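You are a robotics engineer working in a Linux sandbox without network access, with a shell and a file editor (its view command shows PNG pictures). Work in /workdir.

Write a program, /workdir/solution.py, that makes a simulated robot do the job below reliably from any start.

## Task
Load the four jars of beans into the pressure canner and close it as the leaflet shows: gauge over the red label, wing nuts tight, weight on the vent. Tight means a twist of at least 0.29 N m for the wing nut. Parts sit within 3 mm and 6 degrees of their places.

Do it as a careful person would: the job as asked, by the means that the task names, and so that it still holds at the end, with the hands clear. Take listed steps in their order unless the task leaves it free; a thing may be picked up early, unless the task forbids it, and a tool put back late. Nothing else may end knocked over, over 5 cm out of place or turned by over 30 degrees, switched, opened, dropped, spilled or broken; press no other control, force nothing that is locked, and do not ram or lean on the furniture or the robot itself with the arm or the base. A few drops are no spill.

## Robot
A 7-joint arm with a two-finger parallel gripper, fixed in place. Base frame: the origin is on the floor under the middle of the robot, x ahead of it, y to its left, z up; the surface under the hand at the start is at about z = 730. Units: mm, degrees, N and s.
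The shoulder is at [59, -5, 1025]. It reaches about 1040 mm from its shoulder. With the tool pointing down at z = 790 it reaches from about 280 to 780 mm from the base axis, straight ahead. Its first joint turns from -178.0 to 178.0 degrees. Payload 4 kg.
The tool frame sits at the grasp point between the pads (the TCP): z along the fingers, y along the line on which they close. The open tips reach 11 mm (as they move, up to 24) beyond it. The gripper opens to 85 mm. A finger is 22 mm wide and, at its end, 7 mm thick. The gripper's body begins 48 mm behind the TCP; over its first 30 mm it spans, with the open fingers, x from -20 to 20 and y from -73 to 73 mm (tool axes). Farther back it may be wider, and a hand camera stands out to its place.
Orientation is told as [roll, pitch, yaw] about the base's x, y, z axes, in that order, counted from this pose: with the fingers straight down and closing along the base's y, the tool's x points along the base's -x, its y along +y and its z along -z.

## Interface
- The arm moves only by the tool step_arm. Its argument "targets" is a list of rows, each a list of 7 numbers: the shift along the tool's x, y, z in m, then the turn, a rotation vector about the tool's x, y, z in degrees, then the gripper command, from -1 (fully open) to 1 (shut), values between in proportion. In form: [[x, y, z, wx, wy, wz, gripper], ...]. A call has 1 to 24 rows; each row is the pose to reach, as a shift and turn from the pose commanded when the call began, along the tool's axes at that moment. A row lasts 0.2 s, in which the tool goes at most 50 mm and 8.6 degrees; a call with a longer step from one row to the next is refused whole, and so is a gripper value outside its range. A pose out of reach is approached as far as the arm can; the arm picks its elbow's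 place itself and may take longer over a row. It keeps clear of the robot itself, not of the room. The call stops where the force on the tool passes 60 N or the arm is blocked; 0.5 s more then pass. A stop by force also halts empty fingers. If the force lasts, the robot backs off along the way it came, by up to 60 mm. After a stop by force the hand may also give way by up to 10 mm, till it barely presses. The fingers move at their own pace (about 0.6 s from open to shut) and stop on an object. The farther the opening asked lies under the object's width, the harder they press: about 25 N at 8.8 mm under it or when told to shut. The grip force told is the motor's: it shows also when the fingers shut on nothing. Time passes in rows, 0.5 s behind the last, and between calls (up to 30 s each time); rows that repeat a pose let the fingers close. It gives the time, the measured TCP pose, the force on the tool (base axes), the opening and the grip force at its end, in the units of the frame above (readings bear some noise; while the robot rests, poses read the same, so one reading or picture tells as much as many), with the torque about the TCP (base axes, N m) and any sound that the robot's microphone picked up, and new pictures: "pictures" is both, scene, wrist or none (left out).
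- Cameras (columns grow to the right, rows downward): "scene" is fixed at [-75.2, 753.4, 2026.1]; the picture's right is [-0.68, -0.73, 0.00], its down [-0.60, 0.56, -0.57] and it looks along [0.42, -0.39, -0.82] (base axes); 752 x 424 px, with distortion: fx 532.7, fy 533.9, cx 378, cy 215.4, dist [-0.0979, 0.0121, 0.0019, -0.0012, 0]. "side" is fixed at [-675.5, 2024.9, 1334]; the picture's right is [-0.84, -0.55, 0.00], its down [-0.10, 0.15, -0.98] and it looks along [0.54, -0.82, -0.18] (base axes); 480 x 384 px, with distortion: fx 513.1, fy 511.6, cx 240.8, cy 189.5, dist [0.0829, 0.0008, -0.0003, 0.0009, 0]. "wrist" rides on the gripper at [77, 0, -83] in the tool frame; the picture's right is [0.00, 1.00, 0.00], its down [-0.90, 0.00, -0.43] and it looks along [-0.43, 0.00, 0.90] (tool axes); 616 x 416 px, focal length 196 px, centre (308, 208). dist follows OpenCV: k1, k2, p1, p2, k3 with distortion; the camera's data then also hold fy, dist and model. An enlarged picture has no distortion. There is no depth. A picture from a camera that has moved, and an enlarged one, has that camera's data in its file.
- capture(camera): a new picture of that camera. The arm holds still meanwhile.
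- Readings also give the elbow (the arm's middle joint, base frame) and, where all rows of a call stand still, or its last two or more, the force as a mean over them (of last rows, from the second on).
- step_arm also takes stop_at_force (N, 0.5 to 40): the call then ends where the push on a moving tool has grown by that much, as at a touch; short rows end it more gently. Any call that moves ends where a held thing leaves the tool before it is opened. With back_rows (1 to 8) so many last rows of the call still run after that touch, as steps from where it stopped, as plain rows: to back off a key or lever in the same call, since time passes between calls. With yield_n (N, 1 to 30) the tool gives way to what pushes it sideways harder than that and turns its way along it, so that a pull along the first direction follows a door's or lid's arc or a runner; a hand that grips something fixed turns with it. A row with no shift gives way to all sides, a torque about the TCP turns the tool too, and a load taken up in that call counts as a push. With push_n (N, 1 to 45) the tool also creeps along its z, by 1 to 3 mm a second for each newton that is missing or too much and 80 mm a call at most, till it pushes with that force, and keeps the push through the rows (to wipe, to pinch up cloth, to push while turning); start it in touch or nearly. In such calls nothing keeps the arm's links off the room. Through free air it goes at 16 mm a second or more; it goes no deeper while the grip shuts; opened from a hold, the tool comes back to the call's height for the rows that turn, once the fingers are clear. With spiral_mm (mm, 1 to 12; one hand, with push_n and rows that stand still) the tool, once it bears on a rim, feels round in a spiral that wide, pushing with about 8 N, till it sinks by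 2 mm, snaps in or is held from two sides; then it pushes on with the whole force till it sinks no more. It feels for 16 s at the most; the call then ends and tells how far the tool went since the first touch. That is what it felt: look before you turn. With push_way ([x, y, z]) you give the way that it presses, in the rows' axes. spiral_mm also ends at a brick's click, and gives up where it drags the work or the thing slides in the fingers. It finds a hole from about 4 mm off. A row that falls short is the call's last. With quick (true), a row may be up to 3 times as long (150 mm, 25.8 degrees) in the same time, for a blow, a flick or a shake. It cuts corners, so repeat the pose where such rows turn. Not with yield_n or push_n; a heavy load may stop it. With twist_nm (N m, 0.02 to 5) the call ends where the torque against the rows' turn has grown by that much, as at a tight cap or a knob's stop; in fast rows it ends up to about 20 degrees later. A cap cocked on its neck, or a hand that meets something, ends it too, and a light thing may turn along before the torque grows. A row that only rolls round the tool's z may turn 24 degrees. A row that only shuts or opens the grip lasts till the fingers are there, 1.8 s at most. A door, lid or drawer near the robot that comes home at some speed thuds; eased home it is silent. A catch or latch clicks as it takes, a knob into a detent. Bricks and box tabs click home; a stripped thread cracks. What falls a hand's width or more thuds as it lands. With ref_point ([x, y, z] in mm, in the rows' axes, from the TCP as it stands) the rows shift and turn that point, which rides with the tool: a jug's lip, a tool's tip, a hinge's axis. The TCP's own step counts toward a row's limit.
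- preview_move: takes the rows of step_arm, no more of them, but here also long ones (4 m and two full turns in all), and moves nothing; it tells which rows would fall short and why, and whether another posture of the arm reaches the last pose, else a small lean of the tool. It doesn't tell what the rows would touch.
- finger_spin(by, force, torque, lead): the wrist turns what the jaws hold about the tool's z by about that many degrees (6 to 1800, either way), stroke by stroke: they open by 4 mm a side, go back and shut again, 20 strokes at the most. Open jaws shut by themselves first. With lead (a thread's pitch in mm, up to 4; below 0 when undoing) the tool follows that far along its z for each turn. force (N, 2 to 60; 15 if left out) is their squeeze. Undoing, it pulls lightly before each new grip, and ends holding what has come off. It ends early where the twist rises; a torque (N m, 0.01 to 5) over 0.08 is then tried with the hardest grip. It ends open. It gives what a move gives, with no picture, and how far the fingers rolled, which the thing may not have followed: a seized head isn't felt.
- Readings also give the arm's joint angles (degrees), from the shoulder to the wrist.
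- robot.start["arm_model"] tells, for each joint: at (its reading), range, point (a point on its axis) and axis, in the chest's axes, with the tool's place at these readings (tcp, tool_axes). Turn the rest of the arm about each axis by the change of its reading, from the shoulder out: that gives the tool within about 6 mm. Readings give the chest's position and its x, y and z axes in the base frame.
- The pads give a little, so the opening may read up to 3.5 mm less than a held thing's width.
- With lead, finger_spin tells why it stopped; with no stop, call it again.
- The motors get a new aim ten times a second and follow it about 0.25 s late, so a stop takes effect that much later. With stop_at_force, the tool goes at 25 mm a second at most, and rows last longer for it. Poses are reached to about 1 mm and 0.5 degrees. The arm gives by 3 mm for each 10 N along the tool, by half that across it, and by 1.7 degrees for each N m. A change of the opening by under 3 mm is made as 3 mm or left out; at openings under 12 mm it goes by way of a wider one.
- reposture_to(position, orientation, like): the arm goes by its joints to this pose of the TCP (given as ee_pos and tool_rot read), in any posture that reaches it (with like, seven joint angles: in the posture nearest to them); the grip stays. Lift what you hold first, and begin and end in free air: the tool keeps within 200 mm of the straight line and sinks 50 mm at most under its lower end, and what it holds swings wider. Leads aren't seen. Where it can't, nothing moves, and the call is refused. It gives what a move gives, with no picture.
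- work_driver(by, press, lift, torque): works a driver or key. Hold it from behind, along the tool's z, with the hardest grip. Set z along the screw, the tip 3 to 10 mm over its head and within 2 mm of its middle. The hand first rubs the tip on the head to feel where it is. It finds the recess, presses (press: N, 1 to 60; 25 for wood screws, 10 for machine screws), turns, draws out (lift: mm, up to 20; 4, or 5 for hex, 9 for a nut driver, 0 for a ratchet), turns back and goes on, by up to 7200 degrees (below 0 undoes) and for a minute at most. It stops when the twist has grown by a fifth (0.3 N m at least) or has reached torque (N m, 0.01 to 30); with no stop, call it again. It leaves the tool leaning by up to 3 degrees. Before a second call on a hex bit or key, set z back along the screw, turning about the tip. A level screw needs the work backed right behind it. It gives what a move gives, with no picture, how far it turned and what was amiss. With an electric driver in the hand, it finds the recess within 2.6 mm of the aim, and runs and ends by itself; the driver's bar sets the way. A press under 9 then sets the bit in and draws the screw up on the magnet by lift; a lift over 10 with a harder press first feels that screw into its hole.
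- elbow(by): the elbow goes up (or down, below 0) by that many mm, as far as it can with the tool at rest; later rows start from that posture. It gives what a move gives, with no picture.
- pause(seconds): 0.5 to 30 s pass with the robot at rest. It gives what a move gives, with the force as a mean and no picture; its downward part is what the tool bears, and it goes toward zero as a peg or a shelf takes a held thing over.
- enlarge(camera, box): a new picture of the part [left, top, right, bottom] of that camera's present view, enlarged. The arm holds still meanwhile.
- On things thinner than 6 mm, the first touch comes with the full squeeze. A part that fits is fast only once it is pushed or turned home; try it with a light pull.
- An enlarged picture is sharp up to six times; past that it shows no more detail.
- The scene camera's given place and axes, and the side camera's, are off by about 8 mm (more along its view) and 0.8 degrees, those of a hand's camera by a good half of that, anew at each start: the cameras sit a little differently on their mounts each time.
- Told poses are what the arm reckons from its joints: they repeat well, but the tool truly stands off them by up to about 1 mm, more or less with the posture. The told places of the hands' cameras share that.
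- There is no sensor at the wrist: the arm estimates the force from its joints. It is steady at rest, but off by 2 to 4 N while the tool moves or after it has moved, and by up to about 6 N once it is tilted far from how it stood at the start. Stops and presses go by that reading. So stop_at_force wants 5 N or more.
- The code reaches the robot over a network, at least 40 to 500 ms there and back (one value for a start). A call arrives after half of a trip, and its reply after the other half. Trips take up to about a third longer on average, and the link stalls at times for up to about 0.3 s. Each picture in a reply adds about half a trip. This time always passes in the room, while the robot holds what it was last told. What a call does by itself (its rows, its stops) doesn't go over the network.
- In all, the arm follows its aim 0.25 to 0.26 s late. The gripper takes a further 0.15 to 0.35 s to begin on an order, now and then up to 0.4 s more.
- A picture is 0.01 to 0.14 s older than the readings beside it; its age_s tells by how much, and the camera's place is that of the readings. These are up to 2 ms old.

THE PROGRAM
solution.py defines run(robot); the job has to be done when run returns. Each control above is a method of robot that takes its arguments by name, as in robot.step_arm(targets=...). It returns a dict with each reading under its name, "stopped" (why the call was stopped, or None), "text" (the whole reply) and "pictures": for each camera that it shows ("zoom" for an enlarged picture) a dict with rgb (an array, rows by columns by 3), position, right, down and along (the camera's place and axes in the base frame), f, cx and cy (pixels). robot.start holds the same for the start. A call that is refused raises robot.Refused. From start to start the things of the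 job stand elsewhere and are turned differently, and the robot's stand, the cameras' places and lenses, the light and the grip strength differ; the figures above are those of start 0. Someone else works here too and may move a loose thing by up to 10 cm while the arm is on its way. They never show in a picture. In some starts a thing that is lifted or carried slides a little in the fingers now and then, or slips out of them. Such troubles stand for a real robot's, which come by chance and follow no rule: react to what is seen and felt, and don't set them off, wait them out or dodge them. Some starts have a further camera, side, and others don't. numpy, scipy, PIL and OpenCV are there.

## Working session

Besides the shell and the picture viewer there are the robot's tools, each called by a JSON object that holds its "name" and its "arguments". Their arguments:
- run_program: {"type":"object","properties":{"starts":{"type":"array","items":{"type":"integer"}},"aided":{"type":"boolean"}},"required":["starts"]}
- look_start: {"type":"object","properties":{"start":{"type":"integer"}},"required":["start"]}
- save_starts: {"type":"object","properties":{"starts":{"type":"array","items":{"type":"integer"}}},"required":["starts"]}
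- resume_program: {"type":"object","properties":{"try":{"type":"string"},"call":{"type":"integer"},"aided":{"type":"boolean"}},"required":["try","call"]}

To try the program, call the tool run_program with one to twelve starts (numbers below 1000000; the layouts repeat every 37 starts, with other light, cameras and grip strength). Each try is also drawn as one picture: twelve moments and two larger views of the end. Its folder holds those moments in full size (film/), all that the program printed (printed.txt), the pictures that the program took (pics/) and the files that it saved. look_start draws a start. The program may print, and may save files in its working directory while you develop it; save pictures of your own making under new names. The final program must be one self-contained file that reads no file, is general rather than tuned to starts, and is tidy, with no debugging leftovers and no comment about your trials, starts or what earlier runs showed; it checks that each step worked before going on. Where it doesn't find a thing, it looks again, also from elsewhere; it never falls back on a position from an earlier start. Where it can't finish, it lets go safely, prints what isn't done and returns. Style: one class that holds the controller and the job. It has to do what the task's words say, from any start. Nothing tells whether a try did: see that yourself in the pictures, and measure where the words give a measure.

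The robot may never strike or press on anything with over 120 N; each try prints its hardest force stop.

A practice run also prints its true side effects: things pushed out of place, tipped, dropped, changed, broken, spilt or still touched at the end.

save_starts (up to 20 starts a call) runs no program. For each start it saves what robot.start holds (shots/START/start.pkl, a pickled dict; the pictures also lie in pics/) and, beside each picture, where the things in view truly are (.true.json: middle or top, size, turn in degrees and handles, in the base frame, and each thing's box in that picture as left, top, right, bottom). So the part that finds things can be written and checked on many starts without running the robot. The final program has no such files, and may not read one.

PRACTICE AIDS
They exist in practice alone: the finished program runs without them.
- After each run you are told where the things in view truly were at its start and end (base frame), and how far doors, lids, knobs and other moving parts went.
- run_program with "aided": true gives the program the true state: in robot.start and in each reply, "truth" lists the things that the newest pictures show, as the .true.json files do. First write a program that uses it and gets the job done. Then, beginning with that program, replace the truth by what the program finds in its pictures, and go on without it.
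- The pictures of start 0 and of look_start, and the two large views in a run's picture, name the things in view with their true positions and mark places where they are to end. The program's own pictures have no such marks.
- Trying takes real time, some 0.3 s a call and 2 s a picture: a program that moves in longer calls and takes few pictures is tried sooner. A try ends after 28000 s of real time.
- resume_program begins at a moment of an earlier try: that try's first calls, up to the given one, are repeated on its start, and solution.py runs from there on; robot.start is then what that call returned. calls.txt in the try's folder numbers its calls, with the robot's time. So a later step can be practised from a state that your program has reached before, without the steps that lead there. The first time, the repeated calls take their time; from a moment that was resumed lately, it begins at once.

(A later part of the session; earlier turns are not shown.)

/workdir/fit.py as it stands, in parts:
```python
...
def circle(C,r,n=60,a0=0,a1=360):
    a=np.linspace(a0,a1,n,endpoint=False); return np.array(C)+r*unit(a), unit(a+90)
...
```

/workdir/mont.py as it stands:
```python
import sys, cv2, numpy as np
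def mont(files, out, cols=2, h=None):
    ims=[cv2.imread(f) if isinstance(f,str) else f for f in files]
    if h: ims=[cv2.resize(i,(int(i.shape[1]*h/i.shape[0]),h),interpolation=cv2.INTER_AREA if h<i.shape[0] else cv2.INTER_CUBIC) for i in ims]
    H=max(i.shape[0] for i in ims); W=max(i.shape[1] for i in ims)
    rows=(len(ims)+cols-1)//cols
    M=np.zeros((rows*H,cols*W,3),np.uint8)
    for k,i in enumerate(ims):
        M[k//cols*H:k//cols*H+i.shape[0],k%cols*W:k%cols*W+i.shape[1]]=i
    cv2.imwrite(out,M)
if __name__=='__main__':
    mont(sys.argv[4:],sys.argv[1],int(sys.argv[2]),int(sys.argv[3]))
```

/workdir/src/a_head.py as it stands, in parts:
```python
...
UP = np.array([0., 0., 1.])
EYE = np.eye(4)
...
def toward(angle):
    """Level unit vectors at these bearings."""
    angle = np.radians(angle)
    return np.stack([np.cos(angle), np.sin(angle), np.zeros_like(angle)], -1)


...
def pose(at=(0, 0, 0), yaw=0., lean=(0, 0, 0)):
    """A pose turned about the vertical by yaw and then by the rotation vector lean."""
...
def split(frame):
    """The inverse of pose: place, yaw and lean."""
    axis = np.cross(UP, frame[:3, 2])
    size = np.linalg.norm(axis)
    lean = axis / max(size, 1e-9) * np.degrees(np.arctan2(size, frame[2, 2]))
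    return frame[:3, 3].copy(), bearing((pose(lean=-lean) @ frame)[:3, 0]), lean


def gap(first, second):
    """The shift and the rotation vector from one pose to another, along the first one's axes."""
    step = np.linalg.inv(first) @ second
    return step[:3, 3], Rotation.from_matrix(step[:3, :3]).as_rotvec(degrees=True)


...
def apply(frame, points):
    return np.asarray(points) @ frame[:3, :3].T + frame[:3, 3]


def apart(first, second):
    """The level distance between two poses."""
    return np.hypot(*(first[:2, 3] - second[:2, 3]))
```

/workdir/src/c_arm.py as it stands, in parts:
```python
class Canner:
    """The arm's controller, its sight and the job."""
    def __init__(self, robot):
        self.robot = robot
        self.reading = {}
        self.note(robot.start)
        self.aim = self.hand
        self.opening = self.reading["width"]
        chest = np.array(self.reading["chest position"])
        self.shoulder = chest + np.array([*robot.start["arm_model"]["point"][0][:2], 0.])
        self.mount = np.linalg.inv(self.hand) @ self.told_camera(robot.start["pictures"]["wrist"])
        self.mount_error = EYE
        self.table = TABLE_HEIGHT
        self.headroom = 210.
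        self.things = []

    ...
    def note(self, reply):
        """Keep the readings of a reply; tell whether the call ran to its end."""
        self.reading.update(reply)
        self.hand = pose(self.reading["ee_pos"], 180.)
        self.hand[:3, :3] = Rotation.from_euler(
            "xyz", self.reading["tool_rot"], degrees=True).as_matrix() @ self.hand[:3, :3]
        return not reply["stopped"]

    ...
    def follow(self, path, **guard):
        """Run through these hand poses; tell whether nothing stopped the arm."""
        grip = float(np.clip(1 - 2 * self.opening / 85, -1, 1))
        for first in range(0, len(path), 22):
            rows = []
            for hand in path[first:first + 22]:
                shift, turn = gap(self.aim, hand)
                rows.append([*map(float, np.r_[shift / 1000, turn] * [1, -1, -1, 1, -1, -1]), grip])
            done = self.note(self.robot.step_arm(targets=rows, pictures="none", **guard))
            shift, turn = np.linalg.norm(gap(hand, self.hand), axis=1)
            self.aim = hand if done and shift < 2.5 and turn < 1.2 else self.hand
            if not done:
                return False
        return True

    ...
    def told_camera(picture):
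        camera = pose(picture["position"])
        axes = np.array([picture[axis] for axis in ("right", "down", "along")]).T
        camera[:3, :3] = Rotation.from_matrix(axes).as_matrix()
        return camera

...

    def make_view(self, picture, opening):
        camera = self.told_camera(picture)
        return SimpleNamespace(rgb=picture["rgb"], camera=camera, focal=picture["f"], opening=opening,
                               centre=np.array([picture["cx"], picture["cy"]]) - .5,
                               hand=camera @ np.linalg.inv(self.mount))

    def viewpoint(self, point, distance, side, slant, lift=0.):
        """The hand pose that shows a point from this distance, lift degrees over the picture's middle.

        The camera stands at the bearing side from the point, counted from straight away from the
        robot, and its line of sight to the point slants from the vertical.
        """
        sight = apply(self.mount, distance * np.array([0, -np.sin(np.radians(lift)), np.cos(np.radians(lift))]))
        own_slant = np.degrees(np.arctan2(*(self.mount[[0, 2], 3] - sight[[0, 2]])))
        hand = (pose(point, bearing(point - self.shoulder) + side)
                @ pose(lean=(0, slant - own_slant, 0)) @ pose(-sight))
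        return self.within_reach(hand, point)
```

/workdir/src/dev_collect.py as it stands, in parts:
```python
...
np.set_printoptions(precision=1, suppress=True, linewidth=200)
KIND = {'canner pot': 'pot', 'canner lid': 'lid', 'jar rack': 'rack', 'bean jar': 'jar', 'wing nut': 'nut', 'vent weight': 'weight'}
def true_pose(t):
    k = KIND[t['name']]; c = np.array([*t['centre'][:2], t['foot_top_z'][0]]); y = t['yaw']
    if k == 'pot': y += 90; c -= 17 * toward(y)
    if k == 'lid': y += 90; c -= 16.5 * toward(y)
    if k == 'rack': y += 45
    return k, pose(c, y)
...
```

View /workdir/tmp/m.png

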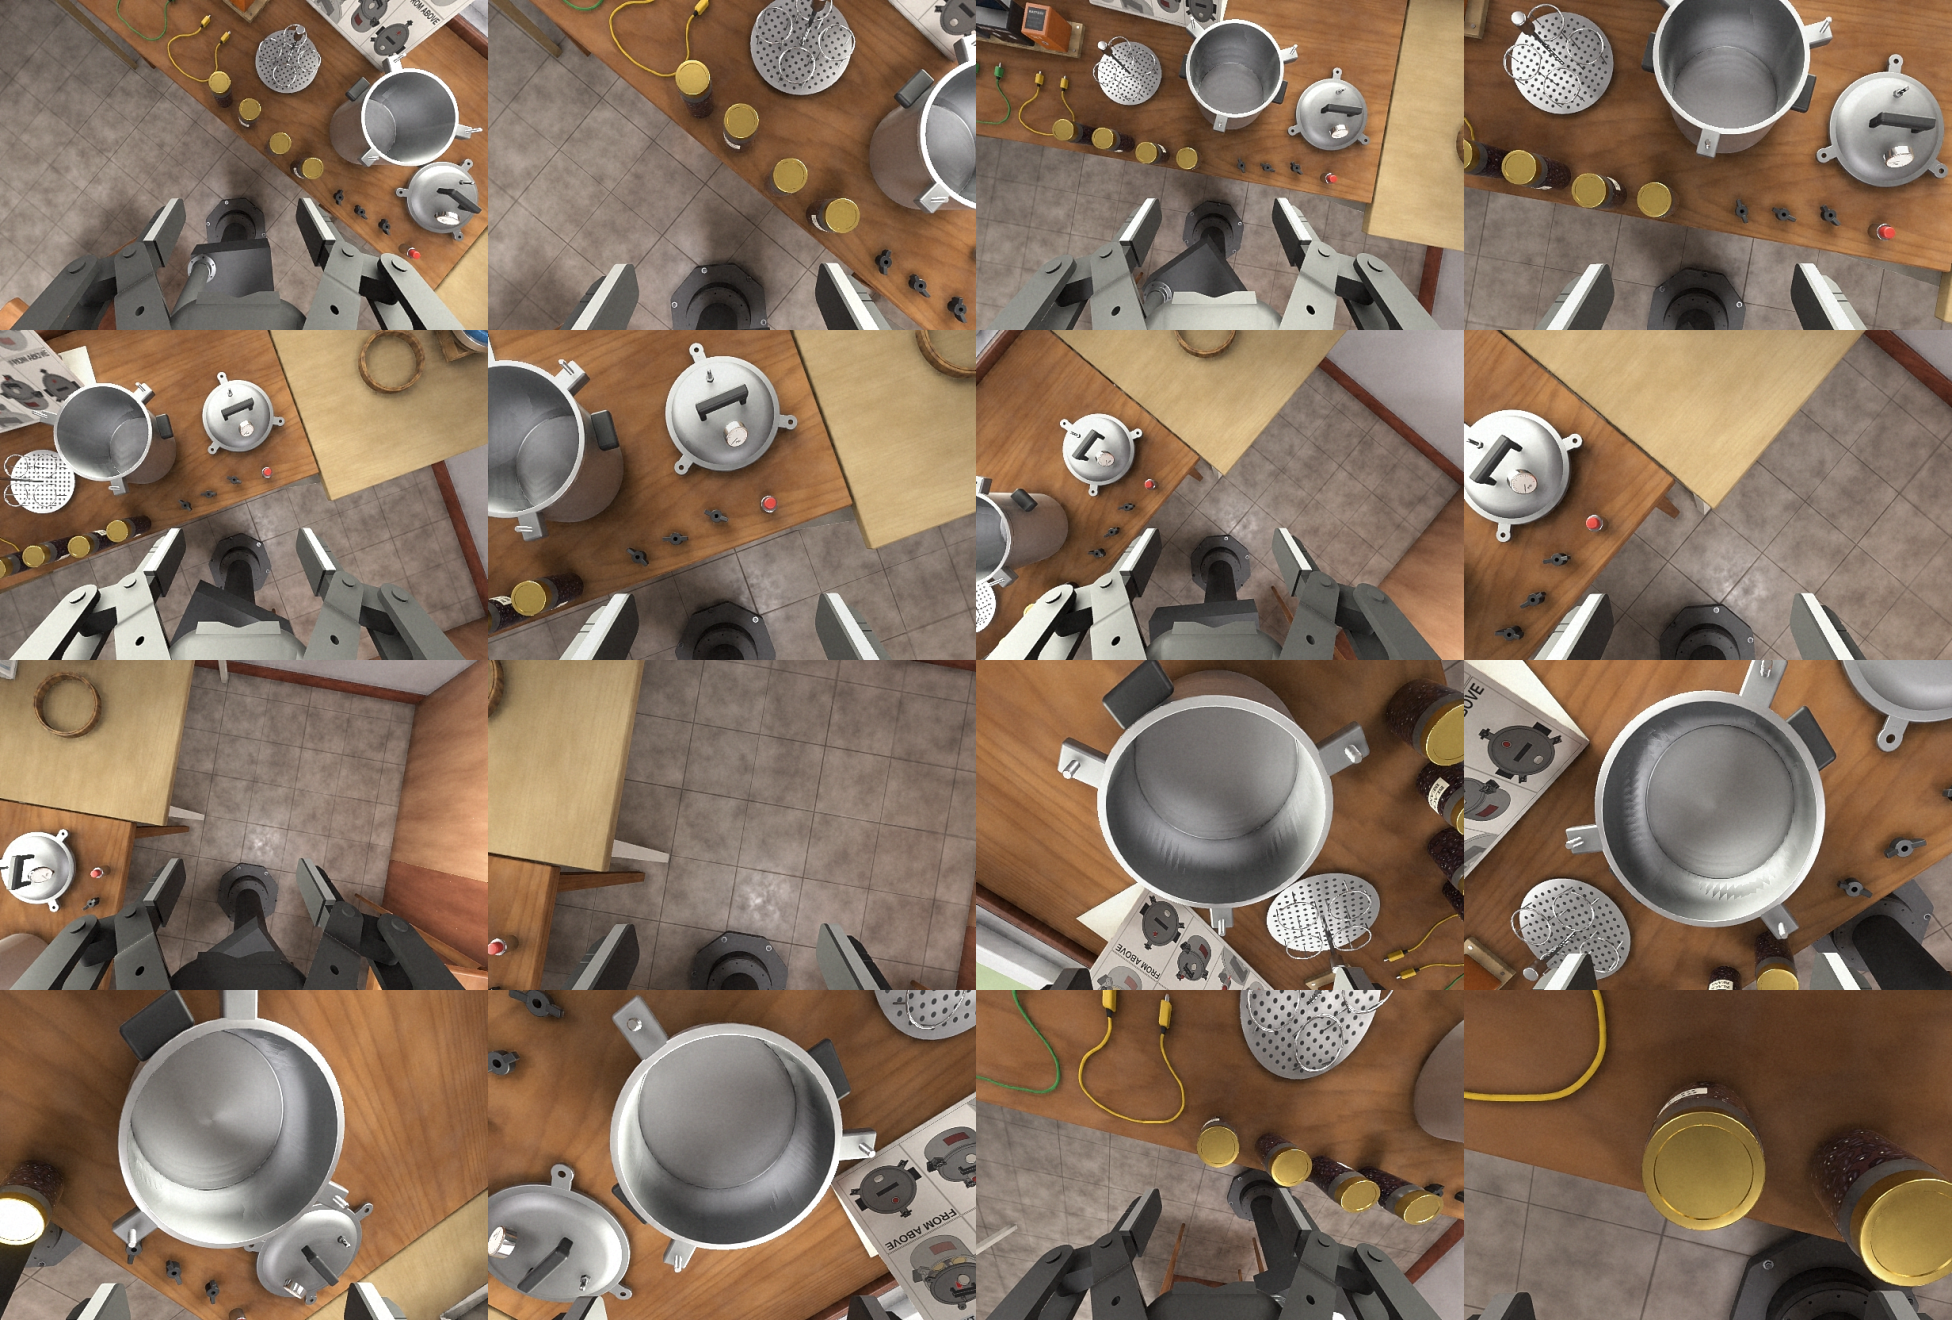

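```bash
cd /workdir; python3 - <<'E'
import json,glob,numpy as np
a=np.vstack([json.load(open(f)) for f in glob.glob('runs/015_*/err.json')]); print(a.mean(0).round(2),a.std(0).round(2)); print(np.abs(a).max(0).round(1))
a=np.array(json.load(open('runs/015_start1/err.json')));print(a.round(1)[:14])
E
python3 mont.py tmp/m.png 5 260 $(for s in 1 2 6 8 9; do ls runs/015_start$s/pics/*zoom.png | tail -n 7 ; done | awk 'NR%7!=3 && NR%7!=4' )
```

```text
[ 1.056e+01 -0.000e+00 -7.000e-02  5.000e-02  2.000e-02  2.000e-02
  1.000e-02] [9.09 0.4  0.42 0.45 0.16 0.14 0.12]
[37.   1.2  1.3  1.7  0.5  0.4  0.3]
[[ 9.  -0.1 -0.8 -0.2  0.3  0.1 -0.1]
 [ 9.  -0.  -0.4  0.2  0.1  0.1 -0. ]
 [ 9.  -0.2 -0.1  0.5  0.1 -0.   0.2]
 [ 9.   0.  -0.9  0.4  0.2  0.3 -0. ]
 [25.   0.4 -0.2 -0.2  0.  -0.  -0.1]
 [ 4.   0.6  0.5 -0.3 -0.1 -0.  -0.1]
 [ 4.   0.2 -0.6  0.1  0.3  0.2  0.1]
 [19.   0.1 -0.1  0.3 -0.1  0.   0.2]
 [ 5.   0.5 -0.9 -0.9 -0.2  0.1  0.2]
 [ 5.  -0.2 -0.7  0.1  0.1 -0.1  0. ]
 [22.  -0.4  0.5 -0.9  0.1  0.   0.2]
 [ 5.  -0.3 -0.2 -0.5  0.1  0.1  0.1]
 [ 5.  -0.7  0.2 -0.2 -0.2 -0.1 -0. ]
 [20.   0.1  0.7 -0.7  0.   0.  -0.2]]
```

View /workdir/tmp/m.png

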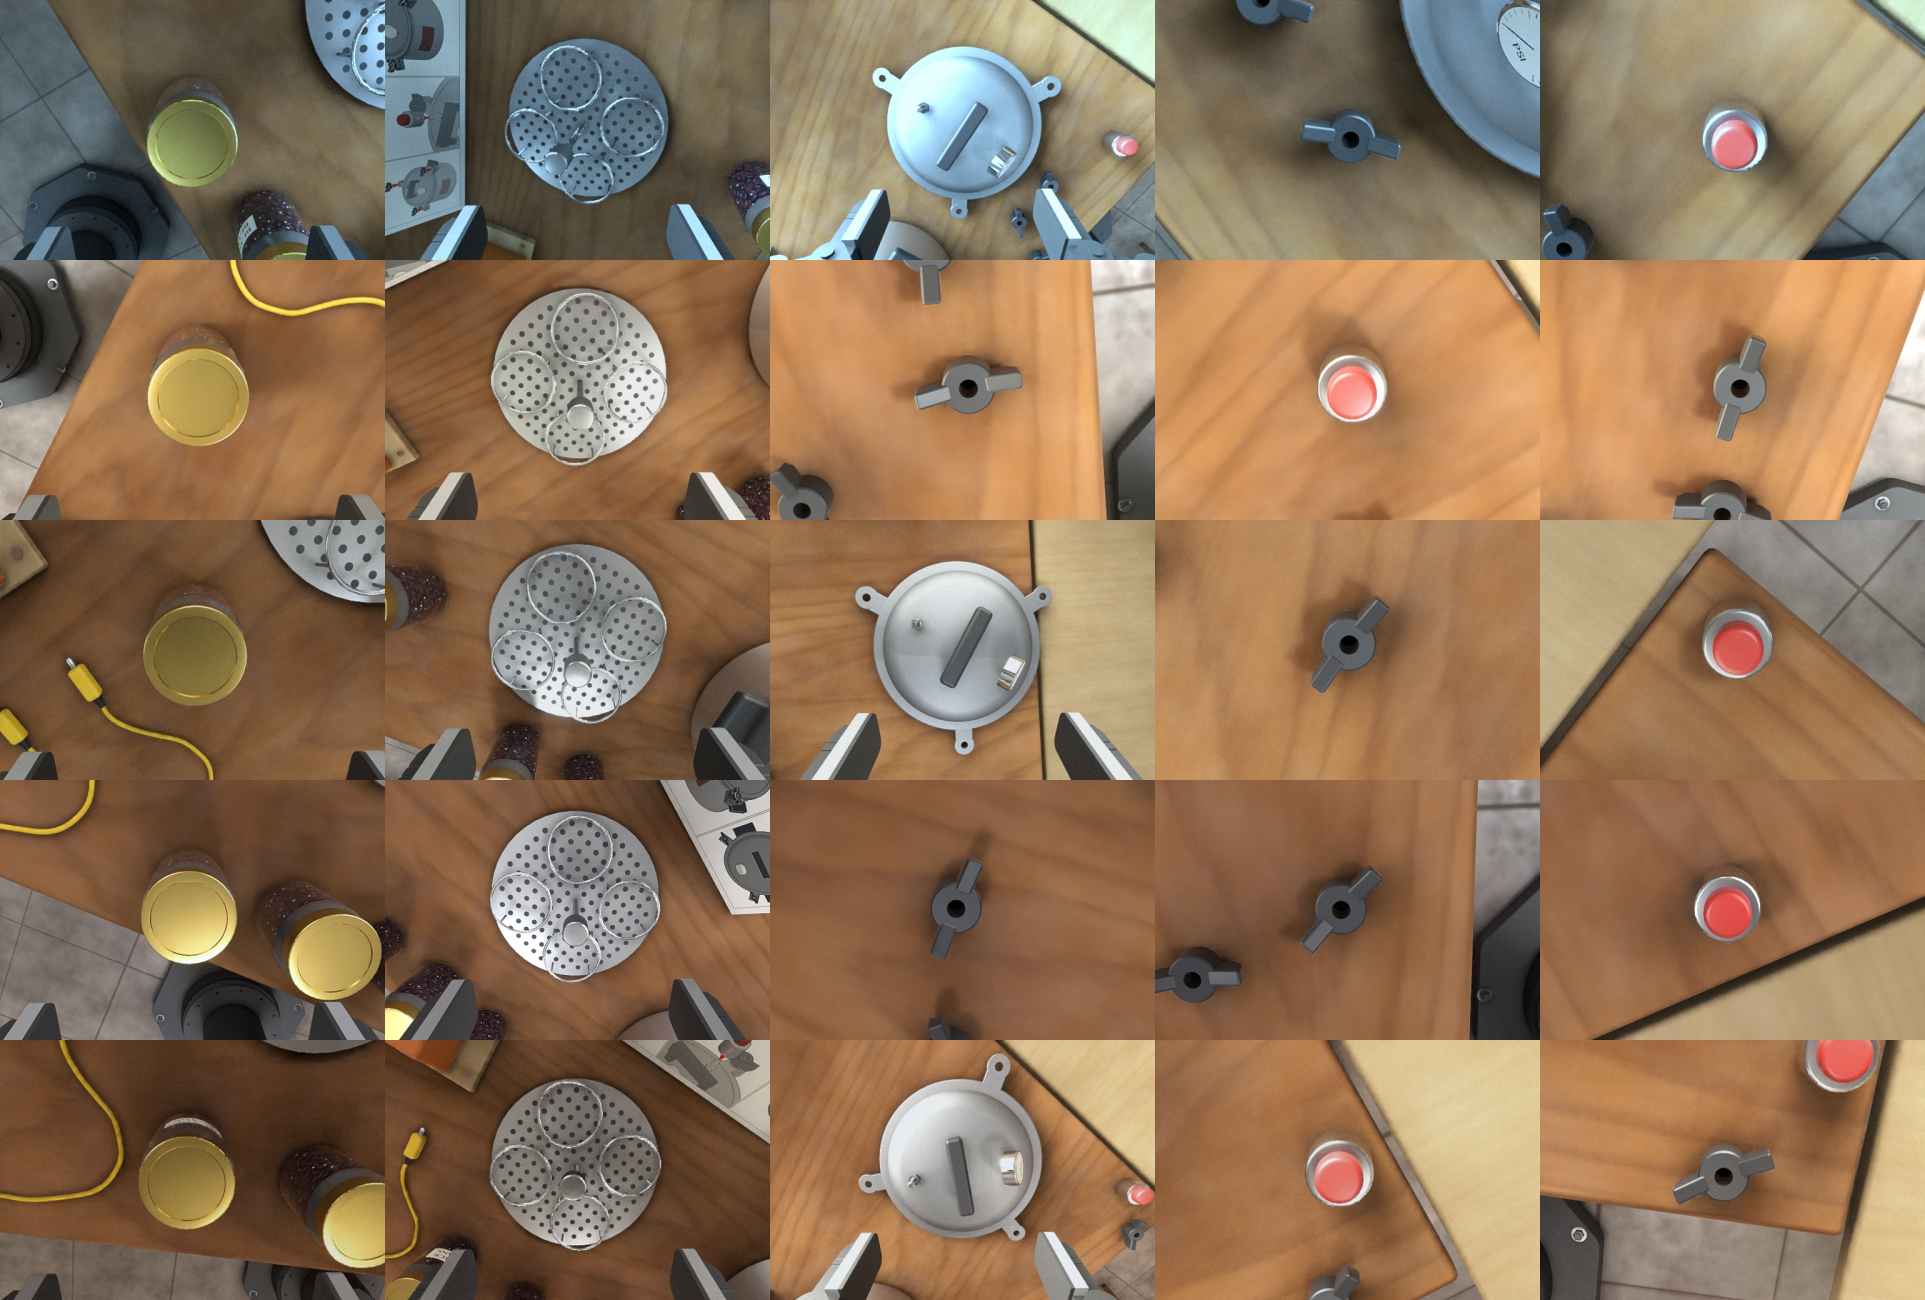

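```bash
cd /workdir; python3 - <<'E'
s=open('src/c_arm.py').read()
s=s.replace("gap(self.aim, hand)","gap(self.hand, hand)")
s=s.replace("""            done = self.note(self.robot.step_arm(targets=rows, pictures="none", **guard))
            shift, turn = np.linalg.norm(gap(hand, self.hand), axis=1)
            self.aim = hand if done and shift < 2.5 and turn < 1.2 else self.hand
            if not done:
                return False
""","""            if not self.note(self.robot.step_arm(targets=rows, pictures="none", **guard)):
                return False
""")
s=s.replace("        self.aim = self.hand\n","").replace("            self.aim = hand\n","")
s=s.replace('''        return SimpleNamespace(rgb=picture["rgb"], camera=camera,''','''        shades = cv2.GaussianBlur(np.log(picture["rgb"].astype(np.float32) + 25), (0, 0), .8)
        return SimpleNamespace(rgb=picture["rgb"], shades=shades, camera=camera,''')
open('src/c_arm.py','w').write(s)
E
cat > src/b_models.py <<'E'

def solid(bottom, top, radius=0., out=0., at=0., length=0., width=0., wall=np.inf):
    """An upright prism, out from the axis at the bearing at: a box with round corners, or a tube."""
    return SimpleNamespace(frame=pose(out * toward(at), at), bottom=bottom, top=top, radius=radius,
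                           half=np.array([length, width]) / 2, wall=wall)


def clearance(solids, points):
    """How far points lie outside of all these solids."""
    least = np.inf
    for part in solids:
        local = (points - part.frame[:3, 3]) @ part.frame[:3, :3]
        beside = np.abs(local[..., :2]) - part.half
        beside = (np.linalg.norm(np.maximum(beside, 0), axis=-1)
                  + np.minimum(beside.max(-1), 0) - part.radius)
        least = np.minimum(least, np.max([beside, -beside - part.wall, local[..., 2] - part.top,
                                          part.bottom - local[..., 2]], axis=0))
    return least


def ring(radius, height, count, middle=(0, 0, 0)):
    """Edge points of a level circle. Each row holds a place and the level normal there."""
    normals = toward((np.arange(count) + .5) * 360 / count)
    return np.hstack([middle + radius * normals + height * UP, normals])


def outline(part, height, spacing):
    """Edge points around a solid."""
    edges = []
    if part.radius:
        edges.append(ring(part.radius, height, max(8, int(2 * np.pi * part.radius / spacing))))
        edges[0][:, :2] += np.sign(edges[0][:, 3:5]) * part.half
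    for side in range(4):
        normal, along = toward(90. * side), toward(90. * side + 90)
        depth, span = np.roll(part.half, side)
        count = int(2 * span / spacing)
        edges += [np.r_[(depth + part.radius) * normal + span * ((2 * index + 1) / count - 1) * along
                        + height * UP, normal] for index in range(count)]
    edges = np.vstack(edges)
    return np.hstack([apply(part.frame, edges[:, :3]), edges[:, 3:] @ part.frame[:3, :3].T])

E
cat > tmp/h.py <<'E'
"offline harness"
import sys, json, glob, pickle, os, numpy as np, cv2
sys.path.insert(0,'/workdir')
from mont import mont
SRC=''.join(open('/workdir/src/'+f).read() for f in ('a_head.py','b_models.py','c_arm.py','d_sight.py','e_job.py') if os.path.exists('/workdir/src/'+f))
exec(SRC)
np.set_printoptions(precision=2, suppress=True, linewidth=200)
KIND = {'canner pot': 'pot', 'canner lid': 'lid', 'jar rack': 'rack', 'bean jar': 'jar', 'wing nut': 'nut', 'vent weight': 'weight'}
def true_pose(t):
    k = KIND[t['name']]; c = np.array([*t['centre'][:2], t['foot_top_z'][0]]); y = t['yaw']
    if k == 'pot': y += 90; c -= 17 * toward(y)
    if k == 'lid': y += 90; c -= 16.5 * toward(y)
    if k == 'rack': y += 45
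    return k, pose(c, y)
def pic(f):
    d=json.load(open(f.replace('.png','.json'))); d['rgb']=cv2.imread(f)[...,::-1].copy(); return d
class Rob: pass
def load(run):
    s=int(run.rstrip('/').split('start')[-1]); r=Rob()
    r.start=pickle.load(open(f'/workdir/shots/{s%37}/start.pkl','rb'))
    c=Canner(r); log=json.load(open(run+'/log.json'))
    files=[f for f in sorted(glob.glob(run+'/pics/*.png'),key=lambda f:int(os.path.basename(f).split('_')[0])) if not os.path.basename(f).startswith('000')]
    V=[];T=[]
    for f,l in zip(files,log):
        v=c.make_view(pic(f),l['opening']); v.tag=l['tag']; v.file=f; v.truth=[true_pose(t) for t in l['truth']]; v.log=l; V.append(v)
        for k,P in v.truth:
            if not any(k==kk and apart(P,Q)<3 for kk,Q in T): T.append((k,P))
    return c,V,T
RUNS=sorted(glob.glob('/workdir/runs/01[45]_start*'))
def draw(c,v,pts,im=None,col=(0,255,0),k=2):
    im=cv2.resize(v.rgb[...,::-1],None,fx=k,fy=k,interpolation=cv2.INTER_CUBIC) if im is None else im
    for u in (c.project(v,pts)+.5)*k-.5:
        if abs(u).max()<5000: cv2.circle(im,tuple(int(round(a)) for a in u),1,col,-1)
    return im
def ortho(c,v,frame,z,half,res):
    t=np.arange(-half,half,res)+res/2; X,Y=np.meshgrid(t,-t)
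    uv=c.project(v,apply(frame,np.stack([X,Y,z+0*X],-1))).astype(np.float32)
    return cv2.remap(v.rgb[...,::-1],uv[...,0],uv[...,1],cv2.INTER_CUBIC)
E
cat > src/d_sight.py <<'E'

    # ---------------------------------------------------------------- sight

    def project(self, view, points, mount_error=None):
        camera = view.camera @ (self.mount_error if mount_error is None else mount_error)
        seen = (points - camera[:3, 3]) @ camera[:3, :3]
        return view.centre + view.focal * seen[..., :2] / np.maximum(seen[..., 2:], 1.)
E
cat > tmp/t1.py <<'E'
from h import *
ims=[]
for run in RUNS[:4]:
    c,V,T=load(run)
    for kind,z,half in (('rack',7.5,110),('lid',14.5,150),('nut',18,30)):
        v=[v for v in V if v.tag=='near2 '+kind][0]
        P=min((P for k,P in T if k==kind),key=lambda P:np.linalg.norm(c.project(v,P[:3,3])-[308,208]))
        ims.append(ortho(c,v,P,z,half,half/240))
mont(ims[:6],'/workdir/tmp/m.png',3)
E
cd tmp; python3 t1.py
```

```text
(no output)
```

View /workdir/tmp/m.png

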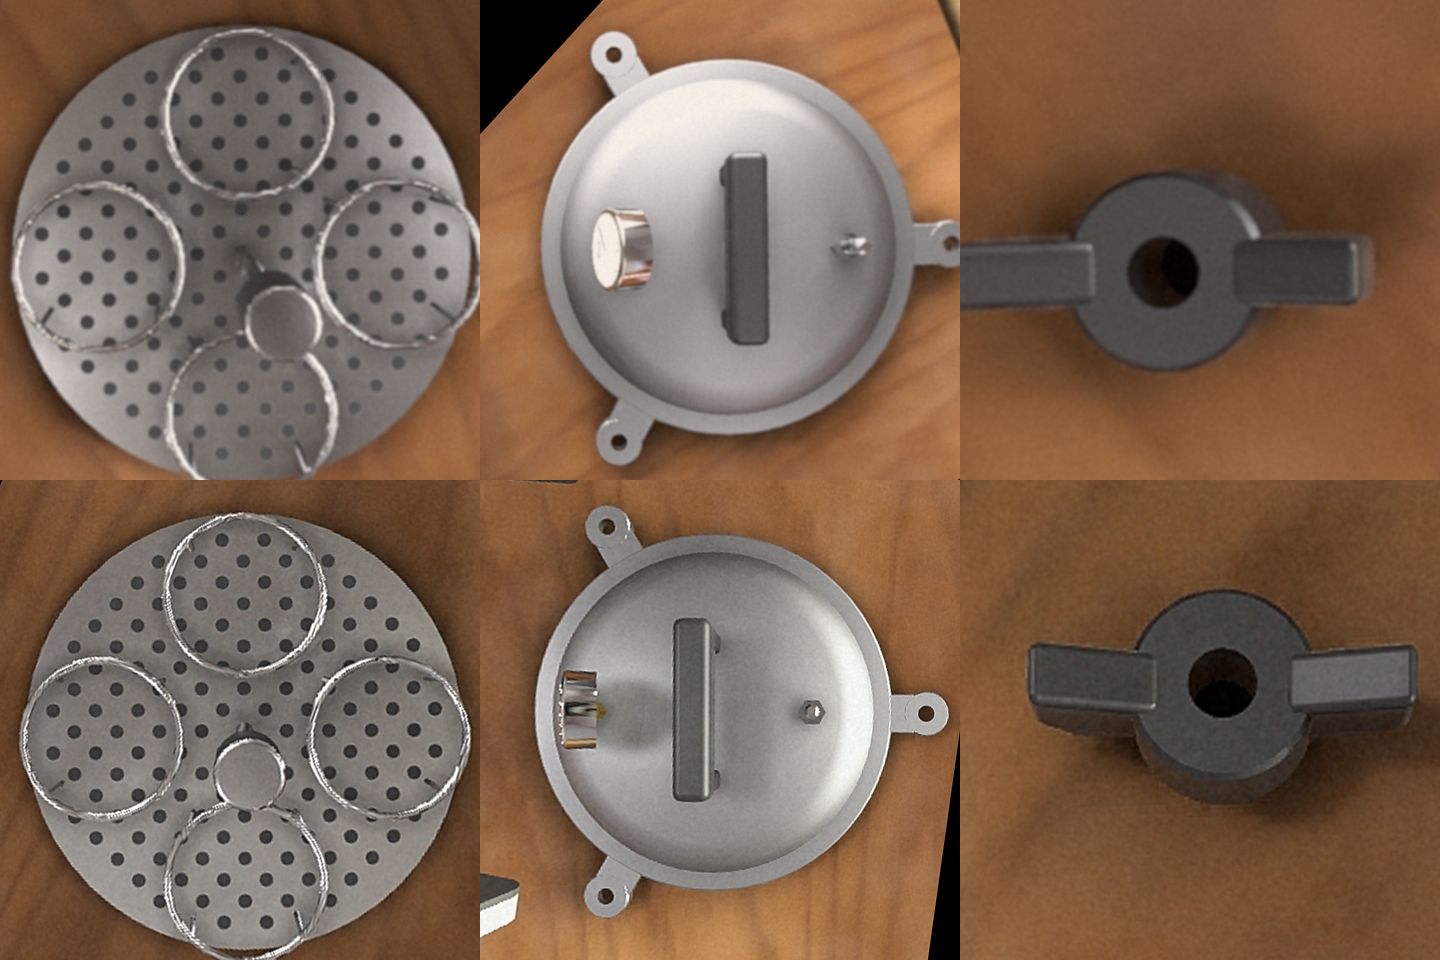

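```bash
cd /workdir; cat >> src/b_models.py <<'E'

def hand_blocks(opening):
    """Point lattices that fill the parts of the hand. The first seven show in its own camera."""
    half = opening / 2
    tip = -finger_tip(opening)
    knuckle = max(half + 31, 64)
    finger = [((-11, 11, half, half + 7, tip), (-11, 11, half, half + 9, tip + 36)),
              ((-14, 14, half, half + 9, tip + 32), (-18, 18, half, half + 31, tip + 46)),
              ((-18, 18, half, half + 31, tip + 46), (-20, 20, 5, knuckle, 62))]
    blocks = [np.multiply(block, [1, 1, side, side, 1]) for block in finger for side in (1, -1)]
    blocks += [((-25, 25, -35, 35, 50), (-38, 38, -45, 45, 85)),
               ((-20, 20, -64, 64, 62), (-38, 38, -38, 38, 95)),
               ((-45, 45, -45, 45, 95), (-45, 45, -45, 45, 210)),
               ((58, 104, -22, 22, 78), (58, 104, -22, 22, 106)),
               ((-65, 45, -35, 35, 120), (-65, 85, -35, 35, 150))]
    lattices = []
    for low, high in blocks:
        lattices.append(np.array([(x, y, z) for back, front, left, right, z in np.linspace(low, high, 4)
                                  for x in np.linspace(back, front, 3) for y in np.linspace(left, right, 4)]))
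    return lattices


def finger_tip(opening):
    """How far the finger tips reach beyond the TCP."""
    return np.sqrt(57.15 ** 2 - (opening / 2 - 4.9) ** 2) - 32


def edge_tensor(shades):
    """Per pixel: the colour gradient at twice its angle (two parts) and its energy."""
    across, down = (cv2.Sobel(shades, cv2.CV_32F, dx, 1 - dx, scale=1 / 8) for dx in (1, 0))
    return np.dstack([(across ** 2 - down ** 2).sum(2), (2 * across * down).sum(2),
                      (across ** 2 + down ** 2).sum(2)])


def sample(image, pixels, way=cv2.INTER_LINEAR):
    """An image's values at a table of pixel places."""
    return cv2.remap(image, pixels.astype(np.float32), None, way, borderMode=cv2.BORDER_REPLICATE)

E
cat > src/b2_things.py <<'E'

STUDS = (0., 120., 240.)
STUD_CIRCLE = 133.


def pot_model():
    lugs = [solid(130, 144, out=129, at=at, length=34, width=26) for at in STUDS]
    studs = [solid(144, 167, 4, STUD_CIRCLE, at) for at in STUDS]
    handles = [solid(108, 122, 4, 124, at, 20, 52) for at in (90, 270)]
    edges = [ring(112, 144.5, 100), ring(104, 144.5, 100)]
    edges += [outline(lug, 144, 3) for lug in lugs] + [outline(grip, 120, 6) for grip in handles]
    return dict(solids=[solid(0, 144.5, 112, wall=8), *lugs, *studs, *handles], edges=edges,
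                circles=[(112, 144.5), (104, 144.5)], cell=3., turns=360, middle=140, extent=165)


def lid_model():
    bar = solid(52, 65, length=18, width=96)
    bosses = [solid(0, 14.8, 13.5, STUD_CIRCLE, at) for at in STUDS]
    necks = [solid(0, 14.4, out=120, at=at, length=24, width=23) for at in STUDS]
    gauge = solid(33, 77, out=68, at=180, length=24, width=44)
    edges = [ring(111.3, 14.4, 90), ring(100, 14.4, 60), outline(bar, 64, 4)]
    edges += [outline(boss, 14.8, 4) for boss in bosses]
    edges += [ring(4.75, 14.8, 12, boss.frame[:3, 3]) for boss in bosses]
    return dict(solids=[solid(0, 14.4, 111.3), solid(14, 26, 70), solid(20, 52, 5, 62.3), bar, gauge, *bosses, *necks],
                edges=edges, circles=[(111.3, 14.4), (100, 14.4)], cell=3., turns=360, middle=20, extent=165)


def rack_model():
    dots = [apply(pose(yaw=45.), [14 * x, 14 * y, 0]) for x in range(-6, 7) for y in range(-6, 7)]
    edges = [ring(100, 7.5, 120)] + [ring(2.8, 7.5, 4, dot) for dot in dots if 20 < np.hypot(*dot[:2]) < 88]
    return dict(solids=[solid(0, 7.5, 100), solid(0, 100, 4), solid(100, 122, 11)], edges=edges,
                circles=[(100, 7.5)], cell=3., turns=90, middle=20, extent=125)


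def jar_model():
    return dict(solids=[solid(0, 86, 29), solid(86, 100, 27.5)], edges=[ring(27.5, 100, 48), ring(20.5, 100, 24)],
                circles=[(27.5, 100)], cell=1.5, turns=0, middle=95, extent=55)


def nut_model():
    wings = [solid(6, 22, out=16, at=at, length=16, width=7) for at in (0, 180)]
    edges = [ring(11.75, 18, 32), ring(4.3, 18, 20), ring(11.75, 0, 24)] + [outline(wing, 22, 2) for wing in wings]
    return dict(solids=[solid(0, 18, 11.75), *wings], edges=edges,
                circles=[(11.75, 17), (4.3, 18)], cell=1.2, turns=180, middle=15, extent=45)


def weight_model():
    return dict(solids=[solid(0, 26, 16), solid(26, 40, 11)], edges=[ring(16, 25, 36), ring(11, 39, 36), ring(16, 0, 24)],
                circles=[(16, 24), (11, 38)], cell=1.2, turns=0, middle=25, extent=45)


def model(solids, edges, **facts):
    edges = np.vstack(edges)
    bare = clearance(solids, edges[:, :3] + .8 * (edges[:, 3:] + UP)) > 0
    return SimpleNamespace(solids=solids, edges=edges[bare], **facts)


MODELS = dict(pot=model(**pot_model()), lid=model(**lid_model()), rack=model(**rack_model()),
              jar=model(**jar_model()), nut=model(**nut_model()), weight=model(**weight_model()))
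FAINT_EDGE = 1e-3
ON_TABLE = (30., 30., 0., 0., 0., 10.)

E
python3 - <<'E'
s=open('/workdir/src/c_arm.py').read()
i=s.index("    def make_view"); j=s.index("    def viewpoint")
s=s[:i]+'''    def make_view(self, picture, opening):
        camera = self.told_camera(picture)
        shades = cv2.GaussianBlur(np.log(picture["rgb"].astype(np.float32) + 25), (0, 0), .8)
        view = SimpleNamespace(rgb=picture["rgb"], shades=shades, tensor=edge_tensor(shades), camera=camera,
                               focal=picture["f"], centre=np.array([picture["cx"], picture["cy"]]) - .5,
                               hand=camera @ np.linalg.inv(self.mount), clear=np.zeros(shades.shape[:2], np.uint8))
        view.clear[3:-3, 3:-3] = 1
        for block in hand_blocks(opening)[:7]:
            corners = self.project(view, apply(view.hand, block)).astype(np.int32)
            cv2.fillConvexPoly(view.clear, cv2.convexHull(corners), 0)
        return view

'''+s[j:]
open('/workdir/src/c_arm.py','w').write(s)
s=open('/workdir/tmp/h.py').read().replace("'b_models.py',","'b_models.py','b2_things.py',")
open('/workdir/tmp/h.py','w').write(s)
E
cat > src/d_sight.py <<'E'

    # ---------------------------------------------------------------- sight

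    def project(self, view, points, mount_error=None):
        camera = view.camera @ (self.mount_error if mount_error is None else mount_error)
        seen = (points - camera[:3, 3]) @ camera[:3, :3]
        return view.centre + view.focal * seen[..., :2] / np.maximum(seen[..., 2:], 1.)

    @staticmethod
    def scale(view, kind, frame):
        """Pixels for each mm at a thing."""
        return view.focal / max(apply(np.linalg.inv(view.camera) @ frame, MODELS[kind].middle * UP)[2], 30.)

    def profiles(self, view, edges, frame, reach):
        """The picture along the normals of model edges, up to reach pixels to either side."""
        pixels = self.project(view, apply(frame, edges[:, :3]))
        along = self.project(view, apply(frame, edges[:, :3] + .1 * np.cross(UP, edges[:, 3:]))) - pixels
        normals = along[:, ::-1] * [1, -1] / (np.linalg.norm(along, axis=1)[:, None] + 1e-9)
        offsets = np.linspace(-reach, reach, 2 * int(np.clip(2 * reach, 3, 16)) + 1)
        tensor = sample(view.tensor, pixels[:, None] + offsets[:, None] * normals[:, None], cv2.INTER_CUBIC)
        across, down = normals.T[..., None]
        aligned = tensor[..., 0] * (across ** 2 - down ** 2) + tensor[..., 1] * 2 * across * down
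        clear = sample(view.clear, pixels[None], cv2.INTER_NEAREST)[0] > 0
        agreement = aligned.mean(1) / (np.abs(tensor[..., 2]).mean(1) + FAINT_EDGE * min(1, 1.5 / reach))
        return SimpleNamespace(pixels=pixels, normals=normals, offsets=offsets, clear=clear,
                               strength=np.sqrt(np.maximum(aligned, 0)), agreement=agreement * clear)

    def visible(self, kind, view, frame):
        """The model's edges that the thing doesn't hide itself."""
        edges = MODELS[kind].edges
        rays = apply(np.linalg.inv(frame), view.camera[:3, 3]) - edges[:, :3]
        rays /= np.linalg.norm(rays, axis=1)[:, None]
        points = edges[:, None, :3] + np.geomspace(2, 130, 22)[:, None] * rays[:, None]
        return edges[clearance(MODELS[kind].solids, points).min(1) > -.2]

    def match(self, view, edges, frame, reach):
        """For model edges with a picture edge nearby: their places, that edge's pixels and its normals."""
        seen = self.profiles(view, edges, frame, reach + 1)
        before, here, after = seen.strength[:, :-2], seen.strength[:, 1:-1], seen.strength[:, 2:]
        offsets = seen.offsets[1:-1]
        peaks = np.sqrt(here) * (here >= before) * (here > after) * (here ** 2 > FAINT_EDGE / 2)
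        best = np.arange(len(edges)), np.argmax(peaks * np.exp(-.5 * (offsets / reach) ** 2), axis=1)
        found = seen.clear & (peaks[best] > 0)
        between = (before - after)[best] / np.minimum((before - 2 * here + after)[best], -1e-9) / 2
        shifts = offsets[best[1]] + between * (offsets[1] - offsets[0])
        return edges[found, :3], (seen.pixels + shifts[:, None] * seen.normals)[found], seen.normals[found]

    def fit(self, kind, views, frame, slack=ON_TABLE, pivot=None, mount_slack=(0.,) * 6, spread=4.):
        """Lay a model's edges on those in the pictures, starting within spread mm of them.

        slack tells how far the thing may shift and turn along the pivot's axes, and mount_slack
        the same for the camera on its mount.
        """
        slack = np.r_[slack, mount_slack]
        free = np.eye(12)[slack > 0]
        for width in np.geomspace(spread, .4, 7):
            centre = frame if pivot is None else pivot
            matches = []
            for view in views:
                reach = max(1.5, width * self.scale(view, kind, frame))
                matches.append((view, reach, *self.match(view, self.visible(kind, view, frame), frame, reach)))

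            def moved(step):
                return (centre @ pose(step[:3], lean=step[3:6]) @ np.linalg.inv(centre) @ frame,
                        self.mount_error @ pose(step[6:9], lean=step[9:]))

            def misses(step):
                thing, mount_error = moved(step)
                return np.concatenate([
                    ((self.project(view, apply(thing, points), mount_error) - pixels) * normals).sum(1) / reach * 3
                    for view, reach, points, pixels, normals in matches])

            if width == spread:
                total = np.zeros(len(free))
            miss = misses(np.zeros(12))
            slopes = np.array([misses(.01 * axis) - miss for axis in free]).T / .01
            prior = np.diag(slack[slack > 0] ** -2.)
            step = np.zeros(len(free))
            for _ in range(6):
                weighed = slopes.T / (1 + (miss + slopes @ step) ** 2) * 40 / max(len(miss), 40) * len(views)
                step = -np.linalg.solve(weighed @ slopes + prior, weighed @ miss + prior @ total)
            total += step
            frame, self.mount_error = moved(step @ free)
        return frame

    def support(self, kind, view, frame):
        """How well a picture bears out a thing at this pose, from 0 to 1."""
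        reach = max(1.5, .5 * self.scale(view, kind, frame))
        seen = self.profiles(view, self.visible(kind, view, frame), frame, reach)
        return seen.agreement.sum() / max(seen.clear.sum(), .4 * len(seen.clear), 1)

    def spots(self, kind, view, frame, span, count):
        """The poses, up to span from this one, where the picture best shows the model's circles."""
        shape = MODELS[kind]
        cell = max(shape.cell, .7 / self.scale(view, kind, frame))
        steps = np.arange(-(span + shape.circles[0][0]) // cell - 3, (span + shape.circles[0][0]) // cell + 5) * cell
        x, y = np.meshgrid(steps, steps)
        blurred = cv2.GaussianBlur(view.shades, (0, 0), max(.3, .5 * cell * self.scale(view, kind, frame)))
        score = 0
        for radius, height in shape.circles:
            pixels = self.project(view, apply(frame, np.dstack([x, y, np.full_like(x, height)])))
            tensor = edge_tensor(sample(blurred, pixels))
            weight = sample(view.clear, pixels, cv2.INTER_NEAREST) / (tensor[..., 2] + FAINT_EDGE)
            near = np.arange(-(radius // cell) - 2, radius // cell + 3)
            near = near + 1j * near[:, None]
            band = np.exp(-.5 * ((np.abs(near) - radius / cell) / .6) ** 2)
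            kernel = band / band.sum() * np.exp(2j * np.angle(near))
            for index, part in enumerate((kernel.real, kernel.imag)):
                score = score + cv2.filter2D(tensor[..., index] * weight, -1, part, borderType=cv2.BORDER_CONSTANT)
        score[np.hypot(x, y) > span] = 0
        found = []
        for _ in range(count):
            best = np.unravel_index(score.argmax(), score.shape)
            if score[best] > .15 * len(shape.circles):
                found.append(frame @ pose((x[best], y[best], 0)))
            score[np.hypot(x - x[best], y - y[best]) < shape.circles[0][0] / 2] = 0
        return found

    def best_turn(self, kind, view, frame):
        """The pose turned about its axis so that the model's edges agree best with the picture."""
        shape = MODELS[kind]
        reach = max(1.5, (1.5 if kind == "rack" else shape.cell) * self.scale(view, kind, frame))
        turns = [frame @ pose(yaw=yaw) for yaw in np.arange(0, max(shape.turns, 1), 5 if kind == "nut" else 1.5)]
        return max(turns, key=lambda turn: self.profiles(view, shape.edges, turn, reach).agreement.sum())
E
cat > tmp/t2.py <<'E'
from h import *
import time
ims=[]; CAL={}
for run in RUNS:
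    c,V,T=load(run); t=time.time()
    P0=[P for k,P in T if k=='pot'][0]; C=[v for v in V if v.tag=='calib']
    P=c.fit('pot',C,P0,(30,30,1,0,0,10),mount_slack=(5,5,5,.6,.6,.6),spread=10)
    print(run[-8:],np.r_[gap(P0,P)],np.r_[gap(EYE,c.mount_error)],np.array([c.support('pot',v,P) for v in C]),'%.1f'%(time.time()-t))
    print('        per view',*[gap(P,c.fit('pot',[v],P,spread=2))[0][:2] for v in C])
    CAL[run]=(c.mount_error,P)
    if len(ims)<4:
        for v in C[:2]:
            im=draw(c,v,apply(P,c.visible('pot',v,P)[:,:3]),k=1.5); ims.append(im)
v=V[0]; im=v.rgb[...,::-1].copy(); im[v.clear==0]//=2; im[v.clear==0,2]+=100; cv2.imwrite('mask.png',im)
pickle.dump(CAL,open('cal.pkl','wb'))
mont(ims,'m.png',2)
E
cd tmp; python3 t2.py
```

```text
_start19 [-1.56 -0.62 -1.11  0.    0.   -0.43] [-0.94 -6.21 14.08  0.08 -0.06  0.37] [0.79 0.8  0.77 0.72] 0.2
        per view [0.01 0.07] [-0.23 -0.12] [-0.11  0.2 ] [ 0.16 -0.15]
4_start7 [-1.28 -1.08 -1.53  0.    0.    0.26] [ 2.13 -2.7   0.29  0.14  0.21  0.01] [0.82 0.82 0.8  0.82] 0.2
        per view [-0.05 -0.  ] [0.1  0.07] [-0.06 -0.18] [0.   0.05]
5_start0 [-0.94  0.84 -1.73  0.    0.   -1.11] [ 0.14 -1.11 -0.31  0.32  0.14  0.47] [0.77 0.83 0.79 0.71] 0.2
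        per view [0.11 0.02] [-0.19 -0.15] [-0.05  0.17] [ 0.22 -0.13]
5_start1 [-0.04 -0.34  0.34  0.    0.    0.51] [-1.63 -2.75 -3.96 -0.3   0.35 -0.16] [0.4  0.4  0.4  0.42] 0.2
        per view [ 0.7  -0.06] [-0.35 -0.47] [0.52 0.94] [-0.09  0.07]
5_start2 [ 0.32  1.33 -0.91  0.    0.   -0.05] [-0.5  -0.35  6.14 -0.16 -0.34  0.51] [0.78 0.81 0.76 0.76] 0.2
        per view [-0.09  0.01] [0.13 0.05] [-0.13 -0.05] [ 0.21 -0.07]
5_start3 [-0.24  1.24 -0.55  0.    0.   -0.95] [ 0.66  4.32  2.02 -0.63  0.03  0.32] [0.79 0.82 0.81 0.79] 0.2
        per view [-0.05 -0.04] [-0.09 -0.03] [0.19 0.2 ] [0.17 0.03]
5_start4 [-0.25 -1.77 -0.45  0.    0.    0.76] [ 0.74  0.   -2.74  0.56  0.02 -0.09] [0.77 0.79 0.77 0.72] 0.2
        per view [0.02 0.09] [-0.04  0.  ] [0.1  0.08] [-0.06 -0.13]
5_start5 [ 0.04  0.83 -0.8   0.    0.    0.2 ] [-1.1   2.06  8.55  0.    0.42  0.34] [0.79 0.75 0.79 0.73] 0.2
        per view [0.14 0.09] [-0.23 -0.12] [0.04 0.1 ] [ 0.01 -0.08]
5_start6 [-2.38 -0.5  -0.85  0.    0.    0.34] [ 9.81  7.79  3.47  0.98 -1.07 -0.84] [0.62 0.57 0.52 0.5 ] 0.2
        per view [-0.09 -0.13] [-0.1   0.41] [ 0.03 -0.15] [ 0.76 -0.34]
5_start8 [-0.72 -0.72 -0.54  0.    0.   -0.13] [ 1.52  1.89 -3.81  0.07  0.31  0.03] [0.85 0.85 0.8  0.84] 0.2
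        per view [0.08 0.  ] [-0.01  0.01] [ 0.19 -0.13] [-0.11  0.03]
5_start9 [-3.52  0.17  0.16  0.    0.    0.15] [ 3.11 -0.84 -2.96  0.25 -0.11  0.12] [0.8  0.82 0.82 0.75] 0.2
        per view [0.02 0.42] [ 0.1  -0.04] [0.05 0.09] [ 0.05 -0.21]
```

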